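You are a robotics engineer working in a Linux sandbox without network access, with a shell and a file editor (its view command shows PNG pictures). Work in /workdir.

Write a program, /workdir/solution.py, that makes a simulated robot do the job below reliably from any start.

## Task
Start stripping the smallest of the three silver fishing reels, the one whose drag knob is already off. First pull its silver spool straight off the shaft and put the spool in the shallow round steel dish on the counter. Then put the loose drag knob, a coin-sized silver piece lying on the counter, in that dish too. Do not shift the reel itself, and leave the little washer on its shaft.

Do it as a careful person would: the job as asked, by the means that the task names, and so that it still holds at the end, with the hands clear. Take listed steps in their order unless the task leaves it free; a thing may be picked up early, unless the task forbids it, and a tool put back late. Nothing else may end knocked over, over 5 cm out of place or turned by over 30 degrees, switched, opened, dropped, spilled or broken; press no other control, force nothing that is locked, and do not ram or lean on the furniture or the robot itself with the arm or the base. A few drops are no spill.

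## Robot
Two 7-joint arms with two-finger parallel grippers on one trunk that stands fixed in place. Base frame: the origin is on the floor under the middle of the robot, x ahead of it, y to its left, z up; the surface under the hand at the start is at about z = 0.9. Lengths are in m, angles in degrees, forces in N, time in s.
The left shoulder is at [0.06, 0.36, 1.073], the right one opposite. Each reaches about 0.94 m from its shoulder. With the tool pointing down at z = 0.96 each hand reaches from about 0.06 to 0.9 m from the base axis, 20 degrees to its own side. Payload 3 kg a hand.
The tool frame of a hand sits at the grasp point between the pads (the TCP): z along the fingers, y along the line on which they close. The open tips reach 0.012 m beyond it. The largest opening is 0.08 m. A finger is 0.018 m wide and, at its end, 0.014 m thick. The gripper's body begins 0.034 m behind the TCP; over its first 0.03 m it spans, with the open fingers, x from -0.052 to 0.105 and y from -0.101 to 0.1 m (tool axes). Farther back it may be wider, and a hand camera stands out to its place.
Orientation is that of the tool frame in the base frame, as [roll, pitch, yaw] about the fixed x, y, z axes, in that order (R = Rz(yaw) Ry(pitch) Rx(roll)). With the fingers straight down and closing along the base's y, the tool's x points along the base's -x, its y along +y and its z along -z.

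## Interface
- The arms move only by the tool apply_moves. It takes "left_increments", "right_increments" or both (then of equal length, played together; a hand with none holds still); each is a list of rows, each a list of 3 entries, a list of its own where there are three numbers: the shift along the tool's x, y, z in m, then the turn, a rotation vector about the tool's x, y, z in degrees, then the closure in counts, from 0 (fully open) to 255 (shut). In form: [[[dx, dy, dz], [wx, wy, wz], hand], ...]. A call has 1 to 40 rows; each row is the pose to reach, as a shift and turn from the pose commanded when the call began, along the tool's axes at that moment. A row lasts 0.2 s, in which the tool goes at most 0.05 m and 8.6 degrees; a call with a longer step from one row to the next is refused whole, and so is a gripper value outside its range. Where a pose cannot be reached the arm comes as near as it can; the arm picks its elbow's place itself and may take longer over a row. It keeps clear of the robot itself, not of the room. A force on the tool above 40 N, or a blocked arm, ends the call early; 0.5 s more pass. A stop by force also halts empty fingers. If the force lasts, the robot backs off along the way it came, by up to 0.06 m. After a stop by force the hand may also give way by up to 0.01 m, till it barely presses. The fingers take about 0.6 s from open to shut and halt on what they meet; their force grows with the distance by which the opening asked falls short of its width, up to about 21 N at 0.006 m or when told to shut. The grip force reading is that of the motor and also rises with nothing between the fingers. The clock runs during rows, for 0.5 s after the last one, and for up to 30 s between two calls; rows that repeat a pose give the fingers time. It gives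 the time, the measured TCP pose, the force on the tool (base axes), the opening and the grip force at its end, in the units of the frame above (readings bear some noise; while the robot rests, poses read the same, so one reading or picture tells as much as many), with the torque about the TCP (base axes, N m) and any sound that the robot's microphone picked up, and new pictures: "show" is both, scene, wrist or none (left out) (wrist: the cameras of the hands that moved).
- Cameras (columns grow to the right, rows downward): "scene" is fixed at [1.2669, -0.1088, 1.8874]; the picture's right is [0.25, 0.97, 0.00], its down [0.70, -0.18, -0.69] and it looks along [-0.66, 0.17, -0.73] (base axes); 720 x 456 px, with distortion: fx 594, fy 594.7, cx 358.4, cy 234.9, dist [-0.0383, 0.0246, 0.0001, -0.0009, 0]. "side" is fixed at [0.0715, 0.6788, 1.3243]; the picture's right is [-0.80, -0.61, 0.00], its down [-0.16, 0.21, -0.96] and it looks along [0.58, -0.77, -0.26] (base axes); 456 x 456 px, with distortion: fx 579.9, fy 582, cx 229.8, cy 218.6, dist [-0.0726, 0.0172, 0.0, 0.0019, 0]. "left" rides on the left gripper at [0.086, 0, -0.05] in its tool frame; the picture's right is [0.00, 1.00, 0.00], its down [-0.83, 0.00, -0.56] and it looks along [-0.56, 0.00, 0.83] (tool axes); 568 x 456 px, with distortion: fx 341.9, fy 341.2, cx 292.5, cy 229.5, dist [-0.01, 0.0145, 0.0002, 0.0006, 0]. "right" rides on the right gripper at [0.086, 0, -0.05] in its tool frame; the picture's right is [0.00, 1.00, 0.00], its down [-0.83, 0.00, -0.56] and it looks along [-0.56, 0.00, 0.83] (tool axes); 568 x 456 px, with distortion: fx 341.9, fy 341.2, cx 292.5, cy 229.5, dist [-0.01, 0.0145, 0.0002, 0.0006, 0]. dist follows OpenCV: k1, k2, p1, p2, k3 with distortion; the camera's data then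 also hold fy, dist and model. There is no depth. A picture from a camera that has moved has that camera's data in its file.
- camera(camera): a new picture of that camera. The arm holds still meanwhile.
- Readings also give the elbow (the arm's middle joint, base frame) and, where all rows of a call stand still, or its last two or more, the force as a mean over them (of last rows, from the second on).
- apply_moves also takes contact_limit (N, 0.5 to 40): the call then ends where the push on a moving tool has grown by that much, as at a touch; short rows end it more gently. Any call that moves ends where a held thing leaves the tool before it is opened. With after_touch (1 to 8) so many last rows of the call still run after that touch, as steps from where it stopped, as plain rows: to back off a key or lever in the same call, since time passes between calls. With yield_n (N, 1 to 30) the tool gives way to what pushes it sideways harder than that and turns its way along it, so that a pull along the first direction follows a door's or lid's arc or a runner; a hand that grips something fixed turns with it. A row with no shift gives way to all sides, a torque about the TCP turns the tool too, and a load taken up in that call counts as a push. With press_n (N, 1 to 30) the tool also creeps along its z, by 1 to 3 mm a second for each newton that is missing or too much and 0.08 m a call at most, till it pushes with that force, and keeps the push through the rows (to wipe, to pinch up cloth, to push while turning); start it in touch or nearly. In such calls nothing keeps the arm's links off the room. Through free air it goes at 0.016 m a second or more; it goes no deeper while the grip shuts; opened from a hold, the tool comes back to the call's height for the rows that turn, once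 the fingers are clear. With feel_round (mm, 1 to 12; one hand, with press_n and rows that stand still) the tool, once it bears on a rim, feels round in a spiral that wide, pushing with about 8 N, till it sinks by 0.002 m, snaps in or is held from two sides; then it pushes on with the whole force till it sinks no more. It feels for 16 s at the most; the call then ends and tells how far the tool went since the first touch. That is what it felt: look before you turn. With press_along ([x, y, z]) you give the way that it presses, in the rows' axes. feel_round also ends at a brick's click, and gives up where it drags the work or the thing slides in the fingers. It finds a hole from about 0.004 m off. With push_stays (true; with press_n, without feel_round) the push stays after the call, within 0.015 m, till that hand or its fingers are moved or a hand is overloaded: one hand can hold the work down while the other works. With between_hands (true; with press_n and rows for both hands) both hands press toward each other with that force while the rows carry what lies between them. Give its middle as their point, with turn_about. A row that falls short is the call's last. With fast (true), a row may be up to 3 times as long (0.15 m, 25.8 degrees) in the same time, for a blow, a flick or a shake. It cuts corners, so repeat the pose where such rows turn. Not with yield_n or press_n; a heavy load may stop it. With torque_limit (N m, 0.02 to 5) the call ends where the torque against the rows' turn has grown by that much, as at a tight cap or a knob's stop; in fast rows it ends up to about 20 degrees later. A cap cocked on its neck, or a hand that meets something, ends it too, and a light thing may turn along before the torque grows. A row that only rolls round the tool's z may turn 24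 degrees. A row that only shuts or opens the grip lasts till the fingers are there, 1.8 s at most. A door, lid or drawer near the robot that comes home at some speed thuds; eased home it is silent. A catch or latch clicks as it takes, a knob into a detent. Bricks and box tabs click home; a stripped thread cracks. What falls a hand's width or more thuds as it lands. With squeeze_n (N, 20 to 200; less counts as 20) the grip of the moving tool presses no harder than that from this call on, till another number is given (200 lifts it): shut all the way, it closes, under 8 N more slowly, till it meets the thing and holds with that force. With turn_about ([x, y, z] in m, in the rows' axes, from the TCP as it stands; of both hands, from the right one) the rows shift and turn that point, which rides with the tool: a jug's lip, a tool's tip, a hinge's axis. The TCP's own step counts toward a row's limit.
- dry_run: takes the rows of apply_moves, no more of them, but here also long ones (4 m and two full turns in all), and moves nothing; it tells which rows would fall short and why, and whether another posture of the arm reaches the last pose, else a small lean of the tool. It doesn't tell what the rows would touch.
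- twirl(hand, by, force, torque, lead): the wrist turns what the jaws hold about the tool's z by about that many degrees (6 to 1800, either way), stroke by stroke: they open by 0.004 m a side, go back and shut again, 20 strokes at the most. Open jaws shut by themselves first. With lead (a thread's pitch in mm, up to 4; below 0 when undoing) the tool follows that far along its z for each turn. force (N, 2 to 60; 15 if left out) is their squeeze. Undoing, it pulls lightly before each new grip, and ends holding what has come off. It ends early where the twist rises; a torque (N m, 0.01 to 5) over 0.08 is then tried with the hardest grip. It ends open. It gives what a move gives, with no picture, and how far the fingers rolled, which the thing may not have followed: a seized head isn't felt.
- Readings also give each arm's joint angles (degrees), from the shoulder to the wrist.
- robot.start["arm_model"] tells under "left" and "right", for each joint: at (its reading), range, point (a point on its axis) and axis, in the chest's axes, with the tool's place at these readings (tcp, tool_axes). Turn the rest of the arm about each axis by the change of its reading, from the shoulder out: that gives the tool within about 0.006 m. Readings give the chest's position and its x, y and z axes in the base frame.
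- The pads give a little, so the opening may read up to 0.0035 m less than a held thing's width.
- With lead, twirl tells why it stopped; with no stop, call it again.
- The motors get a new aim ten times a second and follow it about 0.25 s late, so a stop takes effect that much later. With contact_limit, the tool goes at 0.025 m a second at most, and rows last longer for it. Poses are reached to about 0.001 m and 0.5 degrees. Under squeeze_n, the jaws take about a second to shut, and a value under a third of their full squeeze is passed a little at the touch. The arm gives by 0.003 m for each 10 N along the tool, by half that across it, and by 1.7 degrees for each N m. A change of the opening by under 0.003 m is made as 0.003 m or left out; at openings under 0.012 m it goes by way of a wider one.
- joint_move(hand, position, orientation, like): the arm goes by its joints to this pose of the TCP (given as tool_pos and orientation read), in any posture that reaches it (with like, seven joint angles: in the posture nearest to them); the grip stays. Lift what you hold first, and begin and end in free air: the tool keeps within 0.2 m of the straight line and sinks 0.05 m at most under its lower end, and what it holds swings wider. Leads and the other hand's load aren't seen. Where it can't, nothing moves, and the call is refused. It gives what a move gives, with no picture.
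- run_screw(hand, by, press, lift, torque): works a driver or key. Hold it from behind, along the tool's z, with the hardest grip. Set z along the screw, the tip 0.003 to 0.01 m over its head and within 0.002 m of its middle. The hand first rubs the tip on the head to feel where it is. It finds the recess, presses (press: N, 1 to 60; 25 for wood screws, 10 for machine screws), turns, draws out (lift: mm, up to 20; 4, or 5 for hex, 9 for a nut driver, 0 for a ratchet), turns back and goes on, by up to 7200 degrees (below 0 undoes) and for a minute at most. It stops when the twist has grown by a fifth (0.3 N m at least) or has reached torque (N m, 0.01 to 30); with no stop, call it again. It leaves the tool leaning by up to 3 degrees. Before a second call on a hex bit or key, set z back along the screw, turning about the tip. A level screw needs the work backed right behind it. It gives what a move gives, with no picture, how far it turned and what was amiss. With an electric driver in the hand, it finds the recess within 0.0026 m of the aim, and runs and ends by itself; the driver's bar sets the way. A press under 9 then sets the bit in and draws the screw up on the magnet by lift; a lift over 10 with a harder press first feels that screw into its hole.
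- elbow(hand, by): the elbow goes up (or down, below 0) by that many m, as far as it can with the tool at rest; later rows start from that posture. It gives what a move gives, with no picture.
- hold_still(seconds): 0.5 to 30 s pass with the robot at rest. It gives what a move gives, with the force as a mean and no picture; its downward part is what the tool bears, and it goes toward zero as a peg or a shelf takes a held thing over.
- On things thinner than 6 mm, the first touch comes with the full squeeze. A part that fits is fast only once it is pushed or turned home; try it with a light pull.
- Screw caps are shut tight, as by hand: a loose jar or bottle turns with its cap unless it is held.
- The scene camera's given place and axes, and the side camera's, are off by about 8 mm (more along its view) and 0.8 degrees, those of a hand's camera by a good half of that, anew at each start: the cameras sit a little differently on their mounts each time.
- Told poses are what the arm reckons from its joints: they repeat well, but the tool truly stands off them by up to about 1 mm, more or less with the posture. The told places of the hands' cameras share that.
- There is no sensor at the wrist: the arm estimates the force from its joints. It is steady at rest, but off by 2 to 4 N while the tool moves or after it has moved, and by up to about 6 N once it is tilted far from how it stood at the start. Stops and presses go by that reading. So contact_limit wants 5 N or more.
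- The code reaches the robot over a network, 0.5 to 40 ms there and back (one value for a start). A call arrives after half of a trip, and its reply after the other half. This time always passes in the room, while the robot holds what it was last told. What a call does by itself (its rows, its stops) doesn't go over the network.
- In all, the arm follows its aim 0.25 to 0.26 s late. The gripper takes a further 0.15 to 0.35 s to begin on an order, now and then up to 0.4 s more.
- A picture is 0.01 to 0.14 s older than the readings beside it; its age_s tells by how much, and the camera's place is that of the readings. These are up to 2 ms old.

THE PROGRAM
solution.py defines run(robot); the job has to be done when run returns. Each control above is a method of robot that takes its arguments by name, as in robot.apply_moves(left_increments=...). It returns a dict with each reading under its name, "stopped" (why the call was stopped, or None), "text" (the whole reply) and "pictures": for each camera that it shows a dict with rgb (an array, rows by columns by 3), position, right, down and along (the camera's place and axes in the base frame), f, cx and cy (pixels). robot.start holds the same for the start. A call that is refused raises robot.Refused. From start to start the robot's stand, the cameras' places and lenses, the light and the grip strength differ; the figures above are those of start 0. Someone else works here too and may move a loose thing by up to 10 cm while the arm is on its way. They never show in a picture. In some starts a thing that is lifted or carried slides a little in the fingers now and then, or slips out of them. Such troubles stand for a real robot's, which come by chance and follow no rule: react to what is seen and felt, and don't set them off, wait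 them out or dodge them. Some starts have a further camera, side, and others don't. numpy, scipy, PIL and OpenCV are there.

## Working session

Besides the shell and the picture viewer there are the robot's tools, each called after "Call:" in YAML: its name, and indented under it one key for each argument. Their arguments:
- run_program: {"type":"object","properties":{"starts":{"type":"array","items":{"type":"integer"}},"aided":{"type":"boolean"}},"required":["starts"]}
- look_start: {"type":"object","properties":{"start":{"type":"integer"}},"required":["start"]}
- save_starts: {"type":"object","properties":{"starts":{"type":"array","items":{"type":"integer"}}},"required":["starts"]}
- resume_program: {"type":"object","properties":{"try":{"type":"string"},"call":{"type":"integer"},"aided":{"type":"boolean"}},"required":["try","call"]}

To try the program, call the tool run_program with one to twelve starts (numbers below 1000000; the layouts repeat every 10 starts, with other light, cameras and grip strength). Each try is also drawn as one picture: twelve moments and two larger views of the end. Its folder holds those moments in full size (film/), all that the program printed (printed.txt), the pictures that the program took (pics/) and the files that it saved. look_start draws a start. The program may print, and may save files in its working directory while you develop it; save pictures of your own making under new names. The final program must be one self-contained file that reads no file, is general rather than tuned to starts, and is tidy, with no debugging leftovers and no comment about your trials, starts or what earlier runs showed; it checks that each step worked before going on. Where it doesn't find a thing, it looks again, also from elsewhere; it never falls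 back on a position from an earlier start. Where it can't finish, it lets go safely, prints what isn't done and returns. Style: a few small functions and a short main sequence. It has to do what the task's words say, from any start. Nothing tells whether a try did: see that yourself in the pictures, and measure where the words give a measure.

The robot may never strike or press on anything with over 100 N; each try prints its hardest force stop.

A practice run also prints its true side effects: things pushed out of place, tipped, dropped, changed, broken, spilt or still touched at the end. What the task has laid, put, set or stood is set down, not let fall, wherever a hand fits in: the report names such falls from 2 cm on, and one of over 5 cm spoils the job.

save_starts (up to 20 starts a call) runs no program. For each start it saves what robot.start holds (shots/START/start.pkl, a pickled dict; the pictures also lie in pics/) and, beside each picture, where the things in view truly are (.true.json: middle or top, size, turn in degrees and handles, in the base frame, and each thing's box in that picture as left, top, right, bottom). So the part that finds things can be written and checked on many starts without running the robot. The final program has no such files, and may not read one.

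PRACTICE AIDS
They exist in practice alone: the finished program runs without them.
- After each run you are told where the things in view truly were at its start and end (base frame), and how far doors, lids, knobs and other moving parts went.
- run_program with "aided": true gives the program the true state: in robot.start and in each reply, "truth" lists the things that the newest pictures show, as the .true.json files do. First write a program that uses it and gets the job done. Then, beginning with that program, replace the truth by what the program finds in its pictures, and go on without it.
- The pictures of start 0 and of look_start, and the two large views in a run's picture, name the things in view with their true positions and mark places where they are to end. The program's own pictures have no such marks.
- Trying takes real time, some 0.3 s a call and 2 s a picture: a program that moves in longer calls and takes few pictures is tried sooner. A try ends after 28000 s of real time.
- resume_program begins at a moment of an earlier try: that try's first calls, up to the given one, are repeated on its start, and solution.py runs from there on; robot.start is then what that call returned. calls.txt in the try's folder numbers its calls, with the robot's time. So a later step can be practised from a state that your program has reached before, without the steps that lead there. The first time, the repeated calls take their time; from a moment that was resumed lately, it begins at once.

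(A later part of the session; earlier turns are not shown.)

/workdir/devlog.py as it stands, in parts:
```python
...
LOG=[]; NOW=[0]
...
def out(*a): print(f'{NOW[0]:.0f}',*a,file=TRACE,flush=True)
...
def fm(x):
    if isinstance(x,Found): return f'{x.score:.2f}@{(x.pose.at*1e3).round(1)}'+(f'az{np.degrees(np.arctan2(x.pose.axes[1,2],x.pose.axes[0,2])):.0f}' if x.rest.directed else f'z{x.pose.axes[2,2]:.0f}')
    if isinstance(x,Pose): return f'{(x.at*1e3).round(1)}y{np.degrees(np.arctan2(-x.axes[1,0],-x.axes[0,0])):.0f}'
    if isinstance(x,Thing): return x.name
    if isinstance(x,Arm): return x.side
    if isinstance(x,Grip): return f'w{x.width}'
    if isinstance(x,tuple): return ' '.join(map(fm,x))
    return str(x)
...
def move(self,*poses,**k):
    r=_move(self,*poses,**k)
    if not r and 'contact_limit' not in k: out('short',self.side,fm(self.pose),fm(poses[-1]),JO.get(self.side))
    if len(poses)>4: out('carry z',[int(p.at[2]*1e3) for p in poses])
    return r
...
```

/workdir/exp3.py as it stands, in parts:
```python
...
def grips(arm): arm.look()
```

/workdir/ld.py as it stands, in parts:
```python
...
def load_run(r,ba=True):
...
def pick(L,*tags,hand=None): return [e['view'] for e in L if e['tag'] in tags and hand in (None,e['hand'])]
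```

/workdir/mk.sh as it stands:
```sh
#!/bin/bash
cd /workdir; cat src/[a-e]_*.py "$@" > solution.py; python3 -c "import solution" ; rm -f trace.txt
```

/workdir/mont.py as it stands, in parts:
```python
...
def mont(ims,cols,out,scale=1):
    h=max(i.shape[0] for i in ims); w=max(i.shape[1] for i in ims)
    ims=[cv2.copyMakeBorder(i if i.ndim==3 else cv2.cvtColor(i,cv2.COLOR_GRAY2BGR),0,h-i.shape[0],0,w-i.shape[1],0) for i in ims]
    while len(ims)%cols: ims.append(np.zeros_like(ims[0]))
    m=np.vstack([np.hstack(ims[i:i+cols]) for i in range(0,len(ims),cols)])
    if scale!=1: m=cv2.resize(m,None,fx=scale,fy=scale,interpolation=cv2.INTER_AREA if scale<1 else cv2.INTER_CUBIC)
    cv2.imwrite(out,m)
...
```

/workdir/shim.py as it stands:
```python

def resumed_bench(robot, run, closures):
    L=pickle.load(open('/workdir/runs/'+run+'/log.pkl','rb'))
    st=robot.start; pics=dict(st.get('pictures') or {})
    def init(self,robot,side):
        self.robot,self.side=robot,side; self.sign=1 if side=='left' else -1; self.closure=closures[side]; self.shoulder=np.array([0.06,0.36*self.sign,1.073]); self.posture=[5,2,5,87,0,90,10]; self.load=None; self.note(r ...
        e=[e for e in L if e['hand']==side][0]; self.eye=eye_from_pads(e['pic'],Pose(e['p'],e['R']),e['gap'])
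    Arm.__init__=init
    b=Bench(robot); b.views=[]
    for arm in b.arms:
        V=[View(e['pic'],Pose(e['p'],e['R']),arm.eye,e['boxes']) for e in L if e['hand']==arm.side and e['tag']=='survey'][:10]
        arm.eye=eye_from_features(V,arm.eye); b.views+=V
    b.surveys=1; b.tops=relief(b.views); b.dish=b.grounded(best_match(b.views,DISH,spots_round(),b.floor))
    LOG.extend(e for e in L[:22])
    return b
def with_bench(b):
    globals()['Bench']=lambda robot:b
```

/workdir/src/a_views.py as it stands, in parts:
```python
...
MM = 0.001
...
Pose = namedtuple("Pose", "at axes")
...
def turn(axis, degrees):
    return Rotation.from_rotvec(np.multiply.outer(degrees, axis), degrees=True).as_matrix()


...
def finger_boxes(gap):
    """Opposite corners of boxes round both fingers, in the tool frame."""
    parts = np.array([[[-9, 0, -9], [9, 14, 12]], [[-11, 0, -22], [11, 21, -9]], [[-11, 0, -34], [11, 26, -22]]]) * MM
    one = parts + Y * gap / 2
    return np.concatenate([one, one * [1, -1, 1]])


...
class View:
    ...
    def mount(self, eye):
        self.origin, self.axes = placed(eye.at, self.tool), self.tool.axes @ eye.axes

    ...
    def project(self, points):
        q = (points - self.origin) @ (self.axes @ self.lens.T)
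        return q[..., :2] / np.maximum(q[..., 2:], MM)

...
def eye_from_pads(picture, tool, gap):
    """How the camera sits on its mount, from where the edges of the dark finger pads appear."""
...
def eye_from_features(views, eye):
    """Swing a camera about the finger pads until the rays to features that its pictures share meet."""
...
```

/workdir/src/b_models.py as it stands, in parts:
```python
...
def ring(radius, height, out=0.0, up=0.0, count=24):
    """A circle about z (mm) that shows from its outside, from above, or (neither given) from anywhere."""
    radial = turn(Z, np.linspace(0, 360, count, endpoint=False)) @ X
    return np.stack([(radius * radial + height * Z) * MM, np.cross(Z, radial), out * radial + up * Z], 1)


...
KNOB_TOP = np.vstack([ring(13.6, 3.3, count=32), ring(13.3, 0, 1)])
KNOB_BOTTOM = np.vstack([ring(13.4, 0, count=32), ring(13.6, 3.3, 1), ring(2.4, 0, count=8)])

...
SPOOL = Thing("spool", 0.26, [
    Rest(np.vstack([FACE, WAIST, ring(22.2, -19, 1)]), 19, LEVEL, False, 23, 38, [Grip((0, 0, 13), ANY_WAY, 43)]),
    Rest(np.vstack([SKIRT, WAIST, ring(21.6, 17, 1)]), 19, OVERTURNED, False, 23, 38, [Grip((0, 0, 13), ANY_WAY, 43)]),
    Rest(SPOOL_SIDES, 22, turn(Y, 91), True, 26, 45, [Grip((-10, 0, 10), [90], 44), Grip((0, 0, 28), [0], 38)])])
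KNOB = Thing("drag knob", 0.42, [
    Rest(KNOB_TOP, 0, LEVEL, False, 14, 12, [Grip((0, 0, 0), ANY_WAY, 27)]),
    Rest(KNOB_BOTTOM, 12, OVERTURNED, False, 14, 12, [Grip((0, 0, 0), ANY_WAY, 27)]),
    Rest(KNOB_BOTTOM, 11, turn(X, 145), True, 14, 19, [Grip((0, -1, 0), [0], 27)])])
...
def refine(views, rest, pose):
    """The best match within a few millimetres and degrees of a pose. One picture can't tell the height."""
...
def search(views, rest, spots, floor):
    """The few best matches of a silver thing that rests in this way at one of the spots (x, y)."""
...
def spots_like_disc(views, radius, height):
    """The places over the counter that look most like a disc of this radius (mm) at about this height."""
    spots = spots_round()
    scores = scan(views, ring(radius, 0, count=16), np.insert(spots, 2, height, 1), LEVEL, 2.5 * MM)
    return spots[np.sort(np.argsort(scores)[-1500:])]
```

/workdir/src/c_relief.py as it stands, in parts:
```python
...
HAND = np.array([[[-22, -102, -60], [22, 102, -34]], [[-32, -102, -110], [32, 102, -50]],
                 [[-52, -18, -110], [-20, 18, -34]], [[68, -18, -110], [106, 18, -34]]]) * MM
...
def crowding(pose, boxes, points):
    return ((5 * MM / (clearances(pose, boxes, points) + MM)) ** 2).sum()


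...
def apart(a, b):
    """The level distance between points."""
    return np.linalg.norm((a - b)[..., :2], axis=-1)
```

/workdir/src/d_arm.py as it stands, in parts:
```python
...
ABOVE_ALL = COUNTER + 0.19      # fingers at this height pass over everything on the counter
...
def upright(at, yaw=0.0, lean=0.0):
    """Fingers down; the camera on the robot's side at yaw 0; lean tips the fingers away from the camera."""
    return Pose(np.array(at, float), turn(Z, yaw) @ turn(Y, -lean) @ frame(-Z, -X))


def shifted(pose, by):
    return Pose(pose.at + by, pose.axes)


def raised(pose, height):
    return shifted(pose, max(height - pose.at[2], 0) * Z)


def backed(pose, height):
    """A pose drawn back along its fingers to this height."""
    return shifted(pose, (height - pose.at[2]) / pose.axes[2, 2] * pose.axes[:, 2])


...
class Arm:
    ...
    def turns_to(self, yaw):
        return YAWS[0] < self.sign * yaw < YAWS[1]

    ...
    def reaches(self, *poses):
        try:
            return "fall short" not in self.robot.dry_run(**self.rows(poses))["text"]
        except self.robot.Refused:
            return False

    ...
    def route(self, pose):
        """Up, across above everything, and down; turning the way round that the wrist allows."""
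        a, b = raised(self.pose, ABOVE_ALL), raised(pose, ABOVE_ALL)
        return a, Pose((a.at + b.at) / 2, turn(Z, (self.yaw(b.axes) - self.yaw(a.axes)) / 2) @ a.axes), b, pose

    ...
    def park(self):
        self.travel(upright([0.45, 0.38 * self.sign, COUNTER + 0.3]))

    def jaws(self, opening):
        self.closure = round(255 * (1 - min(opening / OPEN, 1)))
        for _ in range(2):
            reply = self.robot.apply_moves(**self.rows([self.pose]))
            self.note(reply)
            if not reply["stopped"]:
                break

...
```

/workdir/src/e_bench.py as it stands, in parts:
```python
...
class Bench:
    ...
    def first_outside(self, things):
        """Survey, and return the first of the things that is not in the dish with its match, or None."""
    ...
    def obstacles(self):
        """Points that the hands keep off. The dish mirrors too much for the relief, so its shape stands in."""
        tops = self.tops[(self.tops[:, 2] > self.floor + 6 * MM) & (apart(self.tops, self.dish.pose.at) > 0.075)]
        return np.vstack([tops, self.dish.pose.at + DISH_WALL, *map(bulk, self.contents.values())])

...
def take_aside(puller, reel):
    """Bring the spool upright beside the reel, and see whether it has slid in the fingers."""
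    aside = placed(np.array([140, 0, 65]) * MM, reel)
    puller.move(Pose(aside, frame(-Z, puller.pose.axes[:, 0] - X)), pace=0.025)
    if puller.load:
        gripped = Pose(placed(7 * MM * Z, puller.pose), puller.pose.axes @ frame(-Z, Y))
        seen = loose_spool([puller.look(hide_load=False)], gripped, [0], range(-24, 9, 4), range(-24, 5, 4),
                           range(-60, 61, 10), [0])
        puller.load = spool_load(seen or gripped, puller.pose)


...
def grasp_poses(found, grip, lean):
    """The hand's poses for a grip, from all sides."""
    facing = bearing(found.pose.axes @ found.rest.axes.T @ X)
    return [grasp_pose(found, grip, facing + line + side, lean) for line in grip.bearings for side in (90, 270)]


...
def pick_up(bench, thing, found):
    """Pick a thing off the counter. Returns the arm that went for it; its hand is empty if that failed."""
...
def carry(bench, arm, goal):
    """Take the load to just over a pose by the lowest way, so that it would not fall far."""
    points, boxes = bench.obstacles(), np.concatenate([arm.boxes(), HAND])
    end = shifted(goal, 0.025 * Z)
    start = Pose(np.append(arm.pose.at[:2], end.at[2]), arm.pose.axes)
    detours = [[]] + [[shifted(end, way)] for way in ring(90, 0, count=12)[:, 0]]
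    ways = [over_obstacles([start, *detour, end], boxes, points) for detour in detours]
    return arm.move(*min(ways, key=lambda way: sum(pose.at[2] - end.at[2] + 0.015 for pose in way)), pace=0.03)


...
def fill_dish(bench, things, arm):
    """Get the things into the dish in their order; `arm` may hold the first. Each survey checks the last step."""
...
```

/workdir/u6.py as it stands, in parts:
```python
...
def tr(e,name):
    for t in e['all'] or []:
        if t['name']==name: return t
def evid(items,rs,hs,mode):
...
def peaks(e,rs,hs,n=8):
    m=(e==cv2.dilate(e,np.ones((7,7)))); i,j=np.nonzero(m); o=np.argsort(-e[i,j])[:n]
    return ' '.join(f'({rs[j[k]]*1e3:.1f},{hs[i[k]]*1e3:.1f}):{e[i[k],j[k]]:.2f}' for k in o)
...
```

```bash
cd /workdir; python3 - <<'EOF'
def rep(p,a,b):
    s=open(p).read(); assert s.count(a)==1,(p,a); open(p,'w').write(s.replace(a,b))
E='/workdir/src/e_bench.py'
rep(E,"np.array([140, 0, 65])","np.array([75, 0, 68])")
rep(E,"puller.pose.axes[:, 0] - X)), pace=0.025)","puller.pose.axes[:, 0] - X)), pace=0.015)")
rep(E,"for pose in way)), pace=0.03)","for pose in way)), pace=0.021)")
EOF
cat > exp9.py <<'EOF'

def run(robot):
    b=resumed_bench(robot,'033_start26',dict(left=0,right=0))
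    try:
        thing,found=b.first_outside([SPOOL,KNOB])
        arm=pick_up(b,thing,found)
        for yaw in (120,90,150,60):
            p=upright([0.52,0.10,0.965],yaw,-LEAN); q=shifted(p,0.13*Z)
            if arm.reaches(raised(arm.pose,1.1),q,p): break
        out('stage',yaw); arm.move(raised(arm.pose,1.1),q,p); arm.load=None; arm.jaws(0.06)
        r=robot.camera(camera='scene'); r=robot.camera(camera=arm.side); out([t for t in r['truth'] if 'small silver reel drag' in t['name']])
        fill_dish(b,[SPOOL,KNOB],arm)
    except GiveUp as e: print(e)
    finally: pickle.dump(LOG,open('log.pkl','wb'))
    for arm in b.arms: arm.park()
_pg=plan_grasp
def plan_grasp(bench,found):
    if FORCE:
        lean=FORCE.pop(0); grip=found.rest.grips[0]; pts=bench.obstacles(); boxes=np.concatenate([finger_boxes((grip.width + 12) * MM), HAND])
        for pose in sorted(grasp_poses(found,grip,lean),key=lambda p:crowding(p,boxes,pts)+abs(bench.arms[1].yaw(p.axes)-100)/100):
            for arm in bench.arms[1:]:
                if arm.turns_to(arm.yaw(pose.axes)) and arm.reaches(*arm.route(backed(pose, ABOVE_ALL - 0.03)),pose):
                    out('forced',arm.side,fm(pose),arm.yaw(pose.axes),crowding(pose,boxes,pts)); return arm,grip,lean,pose
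    return _pg(bench,found)
FORCE=[12]; LEAN=88
EOF
./mk.sh devlog.py shim.py exp9.py; awk '$2>126 && $2<137' runs/033_start26/calls.txt
```

```text
101 127.1 s apply_moves
102 128.5 s apply_moves
103 130.0 s apply_moves
104 133.0 s joint_move
105 133.9 s apply_moves
106 135.0 s apply_moves
107 135.9 s apply_moves
108 136.7 s joint_move
```

Call:
resume_program:
  try: "033_start26"
  call: 105
  aided: true

```text
start 26: the program ran to its end; ended at 444 s after 211 calls; force stops 0; side effects: none; picture: runs/035_start26/film.png
truly, at the start (base frame, m): small silver reel middle [0.644, 0.064, 0.938], turned -103.0 degrees; small silver reel spool middle [0.672, 0.08, 0.962], turned -103.0 degrees; parts dish middle [0.423, -0.1, 0.911], turned -90.0 degrees; small silver reel drag knob middle [0.707, -0.015, 0.906], turned -90.0 degrees; large silver reel bail middle [0.698, -0.34, 0.996], turned to -0.0 degrees (shut 0.0, open 118.0); large silver reel drag knob middle [0.727, -0.316, 1.005], turned -115.0 degrees; bronze reel bail middle [0.651, 0.348, 1.0], turned to -0.0 degrees (shut 0.0, open 118.0); large silver reel spool middle [0.725, -0.335, 0.982], turned -115.0 degrees; medium silver reel drag knob middle [0.723, -0.181, 0.99], turned -129.0 degrees; bronze reel drag knob middle [0.628, 0.377, 1.002], turned -93.0 degrees; medium silver reel bail middle [0.738, -0.208, 0.979], turned to -0.0 degrees (shut 0.0, open 118.0); medium silver reel spool middle [0.716, -0.196, 0.97], turned -129.0 degrees; bronze reel spool middle [0.632, 0.359, 0.98], turned -93.0 degrees; bronze reel rotor middle [0.636, 0.344, 0.96], turned to -0.0 degrees (shut 0.0, open 360.0); large silver reel rotor middle [0.723, -0.352, 0.962], turned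 to 0.0 degrees (shut 0.0, open 360.0); medium silver reel rotor middle [0.711, -0.209, 0.953], turned to -0.0 degrees (shut 0.0, open 360.0)
truly, at the end (base frame, m): small silver reel middle [0.641, 0.063, 0.938], turned -104.0 degrees; small silver reel spool middle [0.403, -0.11, 0.923], turned -148.0 degrees; parts dish middle [0.421, -0.097, 0.911], turned -90.0 degrees; small silver reel drag knob middle [0.433, -0.08, 0.911], turned 101.0 degrees; bronze reel drag knob middle [0.628, 0.377, 1.002], turned -93.0 degrees; bronze reel spool middle [0.632, 0.359, 0.98], turned -93.0 degrees; bronze reel bail middle [0.651, 0.348, 1.0], turned to -0.0 degrees (shut 0.0, open 118.0); bronze reel rotor middle [0.636, 0.344, 0.96], turned to -0.0 degrees (shut 0.0, open 360.0); large silver reel bail middle [0.698, -0.34, 0.996], turned to -0.0 degrees (shut 0.0, open 118.0); bronze reel middle [0.598, 0.332, 0.949], turned -93.0 degrees; bronze reel anti-reverse switch middle [0.664, 0.327, 0.944], turned to -22.0 degrees (shut -22.0, open 22.0); bronze reel crank middle [0.638, 0.366, 0.917], turned to -0.0 degrees (shut 0.0, open 360.0); large silver reel drag knob middle [0.727, -0.316, 1.005], turned -115.0 degrees; crumpled tissue middle [0.615, -0.273, 0.912], its own corners [[0.636, -0.202, 0.911], [0.681, -0.221, 0.914], [0.589, -0.338, 0.9], [0.569, -0.344, 0.91]], 20% lying open; large silver reel spool middle [0.725, -0.335, 0.982], turned -115.0 degrees; large silver reel rotor middle [0.723, -0.352, 0.962], turned to 0.0 degrees (shut 0.0, open 360.0)
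truly, parts that move: large silver reel bail turns from 0 (shut) to 118 (open) degrees: -0 at the start, -0 to -0 on the way, -0 at the end; bronze reel bail turns from 0 (shut) to 118 (open) degrees: -0 at the start, -0 to -0 on the way, -0 at the end; medium silver reel bail turns from 0 (shut) to 118 (open) degrees: -0 at the start, -0 to -0 on the way, -0 at the end; bronze reel rotor turns from 0 (shut) to 360 (open) degrees: -0 at the start, -0 to -0 on the way, -0 at the end; large silver reel rotor turns from 0 (shut) to 360 (open) degrees: 0 at the start, 0 to 0 on the way, 0 at the end; medium silver reel rotor turns from 0 (shut) to 360 (open) degrees: -0 at the start, -0 to -0 on the way, -0 at the end; bronze reel anti-reverse switch turns from -22 (shut) to 22 (open) degrees: -22 at the start, -22 to -22 on the way, -22 at the end; bronze reel crank turns from 0 (shut) to 360 (open) degrees: -0 at the start, -0 to -0 on the way, -0 at the end
```

```bash
cd /workdir; cut -c1-250 runs/035_start26/trace.txt | grep -v "dish"; cat runs/035_start26/printed.txt
```

```text
198 best_match spool 20 0.50@[ 406.1 -113.1  921.5]z1 
198 best_match drag knob 20 0.61@[708.3 -16.5 899.3]z1 
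198 forced right [707.8 -13.2 913. ]y100 100.0 0.4113887276009843
238 still_there drag knob 3 0.51@[708.1 -15.3 900.8]z1 
238 still_there drag knob 1 0.45@[708.1 -15.3 900.8]z1 
243 touch [707.5 -11.8 914. ]y100
244 shut right 0.0248 [707.5 -11.8 914. ]y100
244 pick_up drag knob right 
244 stage 150
251 [{'name': 'small silver reel drag knob', 'centre': [0.507, 0.107, 0.907], 'size': [0.027, 0.027, 0.012], 'yaw': 175.0, 'tilt': 142, 'foot_top_z': [0.89, 0.923]}]
305 best_match spool 20 0.44@[ 406.3 -112.6  922.5]z1 
305 best_match drag knob 20 0.44@[504.3 108.  911. ]az-50 
305 plan_grasp left w27 0 [505.  107.2 912. ]y-50 
341 still_there drag knob 3 0.62@[504.  109.1 910.9]az-51 
341 still_there drag knob 1 0.64@[503.6 109.8 910.9]az-51 
346 touch [504.7 108.  912.2]y-51
347 shut left 0.0264 [504.7 108.  912.2]y-51
347 pick_up drag knob left 
347 plan_set_down [436. -80. 916.]y-126 
351 carry z [941, 941, 941, 941, 941, 941, 941, 941, 941, 941, 941, 941]
356 touch [436.2 -79.7 916.2]y-126
408 best_match spool 20 0.50@[ 404.  -110.8  920.8]z1 
408 best_match drag knob 20 0.45@[435.9 -77.  911.9]az-121 
```

```bash
cd /workdir; cat > x10.py <<'EOF'
from u6 import *
L=load_run('runs/035_start26',ba=False)
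for h in ('left','right'):
    V=pick(L,'survey',hand=h)[:10]; e0=[e for e in L if e['hand']==h][0]
    eye=eye_from_features(V,eye_from_pads(e0['pic'],Pose(e0['p'],e0['R']),e0['gap']))
    for e in L:
        if e['hand']==h: e['view'].mount(eye)
S=pick(L,'survey'); print(len(S)); A,B=S[40:60],S[60:80]; C=pick(L,'pick_up')[3:]
rest=KNOB.rests[2]
def P(x,y,z,az,t=142): return Pose(np.array([x,y,z])*MM,turn(Z,az+90)@turn(X,t))
sets=[(A,P(504.3,108.5,911,-50)),(B,P(435.9,-77,911.9,-121)),(C,P(504,109.1,910.9,-51))]
out=[]
for V,p in sets:
    f=refine(V,rest,p); print(f.score,f.pose.at*1e3); out.append((V,f.pose))
rs=np.arange(1,18,0.125)*1e-3; hs=np.arange(-4,12,0.125)*1e-3; ims=[]
for V,p in out:
    for mode in ('under','side'):
        e=evid([(v,p) for v in V],rs,hs,mode); print(mode,peaks(e,rs,hs,5))
for V,p in out:
    for v in V:
        c=v.project(p.at); d=np.linalg.norm(v.origin-p.at); h=int(0.024*340/d)
        if h<c[0]<568-h and h<c[1]<456-h and v.clear[int(c[1]),int(c[0])] and len(ims)<40: ims.append(cv2.resize(cv2.getRectSubPix(v.grey,(2*h,2*h),tuple(map(float,c))),(120,120),interpolation=cv2.INTER_CUBIC))
mont(ims,10,'v/a.png')
for V in (A,B):
    sp=spots_like_disc(V,13,0.907)
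    for i,r in enumerate(KNOB.rests): print(i,[f'{m.score:.2f}@{(m.pose.at*1e3).round()}' for m in search(V,r,sp,0.9)])
EOF
python3 x10.py
```

```text
80
0.44640823881551556 [504.43 107.95 910.99]
0.4495427462855308 [435.9  -76.91 912.01]
0.6128549119172831 [504.05 109.1  910.75]
under (2.6,-0.8):0.59 (13.4,1.1):0.52 (16.1,8.9):0.26 (15.5,7.5):0.26 (3.9,10.8):0.17
side (11.6,4.2):0.63 (2.3,1.1):0.53 (7.2,11.1):0.33 (17.9,3.6):0.30 (16.1,11.5):0.27
under (2.6,-0.4):0.61 (14.5,1.6):0.50 (17.8,4.4):0.27 (8.0,10.9):0.18 (3.0,8.0):0.14
side (2.1,0.5):0.65 (13.8,3.4):0.53 (13.9,-1.8):0.27 (7.9,5.5):0.24 (1.2,11.9):0.19
under (2.5,0.9):0.90 (13.9,0.9):0.73 (17.0,11.9):0.27 (15.6,-4.0):0.27 (16.9,1.9):0.21
side (2.4,0.4):0.93 (14.4,-3.4):0.63 (14.2,-2.6):0.63 (14.0,-0.8):0.62 (17.9,4.5):0.14
0 ['0.27@[ 676. -473.  900.]', '0.27@[507. 105. 899.]']
1 ['0.30@[ 719. -392.  914.]', '0.32@[504. 109. 913.]']
2 ['0.44@[504. 108. 911.]', '0.30@[ 718. -392.  912.]']
0 ['0.33@[683. -94. 900.]', '0.26@[ 542. -494.  900.]', '0.26@[ 542. -497.  899.]']
1 ['0.36@[436. -77. 912.]']
2 ['0.45@[436. -77. 912.]']
```

View /workdir/v/a.png

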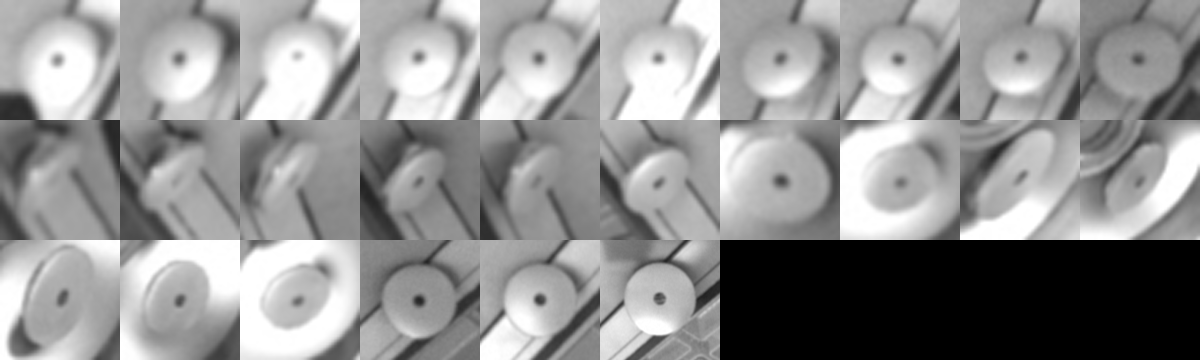

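```bash
cd /workdir; python3 - <<'EOF'
def rep(p,a,b):
    s=open(p).read(); assert s.count(a)==1,(p,a); open(p,'w').write(s.replace(a,b))
rep('/workdir/src/b_models.py',"ring(13.4, 0, count=32), ring(13.6, 3.3, 1), ring(2.4, 0, count=8)]","ring(13.6, 0.6, count=32), ring(13.6, 3.3, 1, count=12), ring(2.4, 0, count=16)]")
EOF
cat > x11.py <<'EOF'
from u6 import *
for r in sys.argv[1:]:
    L=load_run(r,ba=False)
    for h in ('left','right'):
        V=pick(L,'survey',hand=h)[:10]; e0=[e for e in L if e['hand']==h][0]
        eye=eye_from_features(V,eye_from_pads(e0['pic'],Pose(e0['p'],e0['R']),e0['gap']))
        for e in L:
            if e['hand']==h: e['view'].mount(eye)
    E=[e for e in L if e['tag']=='survey']; o=[]
    for k in range(20,len(E),20):
        V=[e['view'] for e in E[k:k+20]]; t=[tr(e,'small silver reel drag knob') for e in E[k:k+20]]; t=[x for x in t if x]
        if not t: continue
        c=np.array(t[0]['centre']); sp=spots_like_disc(V,13,0.907)
        M=[(i,m) for i,q in enumerate(KNOB.rests) for m in search(V,q,sp,0.9)]
        T=max([(m.score,i) for i,m in M if apart(m.pose.at,c)<0.008],default=(0,0)); F=max([(m.score,i,tuple((m.pose.at*1e3).round().astype(int).tolist())) for i,m in M if apart(m.pose.at,c)>0.012],default=(0,0,0))
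        o.append(f'T{T[0]:.2f}r{T[1]} F{F[0]:.2f}r{F[1]}{F[2]}')
        for v in V: v.fields={}
    print(r,o,flush=True)
EOF
python3 x11.py runs/035_start26 runs/033_start2[2-4] runs/029_start1[25] > /tmp/a.txt & python3 x11.py runs/033_start2[5-7] runs/029_start1[67] runs/029_start2* > /tmp/b.txt; wait; cat /tmp/a.txt /tmp/b.txt
```

```text
runs/035_start26 ['T0.61r0 F0.33r0(682, -94, 901)', 'T0.45r2 F0.28r2(718, -392, 913)', 'T0.48r2 F0.33r0(683, -94, 900)']
runs/033_start22 ['T0.59r0 F0.32r0(732, -93, 900)', 'T0.50r0 F0.35r2(560, 487, 906)', 'T0.51r0 F0.33r0(733, -93, 900)']
runs/033_start23 ['T0.60r0 F0.32r0(682, -92, 901)', 'T0.53r0 F0.31r0(681, -92, 901)', 'T0.63r0 F0.33r0(683, -92, 899)']
runs/033_start24 ['T0.63r0 F0.28r0(583, 540, 898)', 'T0.52r0 F0.31r0(760, 499, 900)']
runs/029_start12 ['T0.57r0 F0.22r1(251, -209, 910)', 'T0.68r0 F0.32r2(772, -392, 912)']
runs/029_start15 ['T0.59r0 F0.32r0(732, -93, 900)', 'T0.61r0 F0.36r2(770, -392, 912)']
runs/033_start25 ['T0.60r0 F0.31r0(732, -93, 898)', 'T0.51r0 F0.36r2(769, -392, 913)', 'T0.53r0 F0.32r0(732, -92, 899)']
runs/033_start26 ['T0.60r0 F0.34r0(683, -94, 901)', 'T0.47r0 F0.31r2(719, -391, 912)']
runs/033_start27 ['T0.62r0 F0.37r2(557, 538, 907)', 'T0.59r0 F0.32r0(762, 502, 900)']
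runs/029_start16 ['T0.54r0 F0.34r0(534, 487, 898)', 'T0.44r0 F0.33r0(536, -490, 901)']
runs/029_start17 ['T0.67r0 F0.35r0(732, -42, 899)', 'T0.52r0 F0.33r0(592, 451, 900)']
runs/029_start20 ['T0.62r0 F0.34r0(682, -93, 899)', 'T0.58r0 F0.31r0(682, -93, 899)']
runs/029_start21 ['T0.63r0 F0.39r2(559, 537, 908)', 'T0.50r0 F0.29r0(595, 454, 899)']
```

```bash
cd /workdir; cat > stress.py <<'EOF'

import os
class Proxy:
    def __init__(self,robot):
        self.r=robot; self.arms={}; rng=np.random.default_rng(int.from_bytes(os.urandom(4),'little'))
        self.left={'spool':rng.uniform(0.04,0.42),'knob':rng.uniform(0.02,0.32)}; out('drops',self.left)
    def __getattr__(self,n): return getattr(self.r,n)
    def apply_moves(self,**k):
        side='left' if 'left_increments' in k else 'right'; arm=self.arms[side]; rows=k[side+'_increments']
        if arm.load:
            what='spool' if arm.gap>0.033 else 'knob'
            P=np.array([[0,0,0]]+[r[0] for r in rows]); d=np.cumsum(np.linalg.norm(np.diff(P,axis=0),axis=1))
            if d[-1]>self.left[what]:
                i=int(np.argmax(d>self.left[what])); self.left[what]=1e9; c=round(255*(1-(arm.gap+0.008)/0.08))
                rows=[[r[0],r[1],c if j>=i else r[2]] for j,r in enumerate(rows[:i+3])]; rows+=[rows[-1]]*2
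                self.r.apply_moves(**{**k,side+'_increments':rows})
                self.r.hold_still(seconds=2)
                t=self.r.camera(camera=side).get('truth') or []; t+=self.r.camera(camera='scene').get('truth') or []
                out('DROP',what,[(x['centre'],x.get('tilt')) for x in t if x['name'].startswith('small silver reel') and x['name'].endswith(what)][:1])
                r=self.r.apply_moves(**{side+'_increments':[[[0,0,0],[0,0,0],c]]}); r['stopped']='the held thing left the tool'; arm.closure=c; return r
            self.left[what]-=d[-1]
        return self.r.apply_moves(**k)
_init=Arm.__init__
def init2(self,robot,side): _init(self,robot,side); robot.arms[side]=self
Arm.__init__=init2
_run3=run
def run(robot): _run3(Proxy(robot))
EOF
./mk.sh devlog.py stress.py
```

```text
(no output)
```

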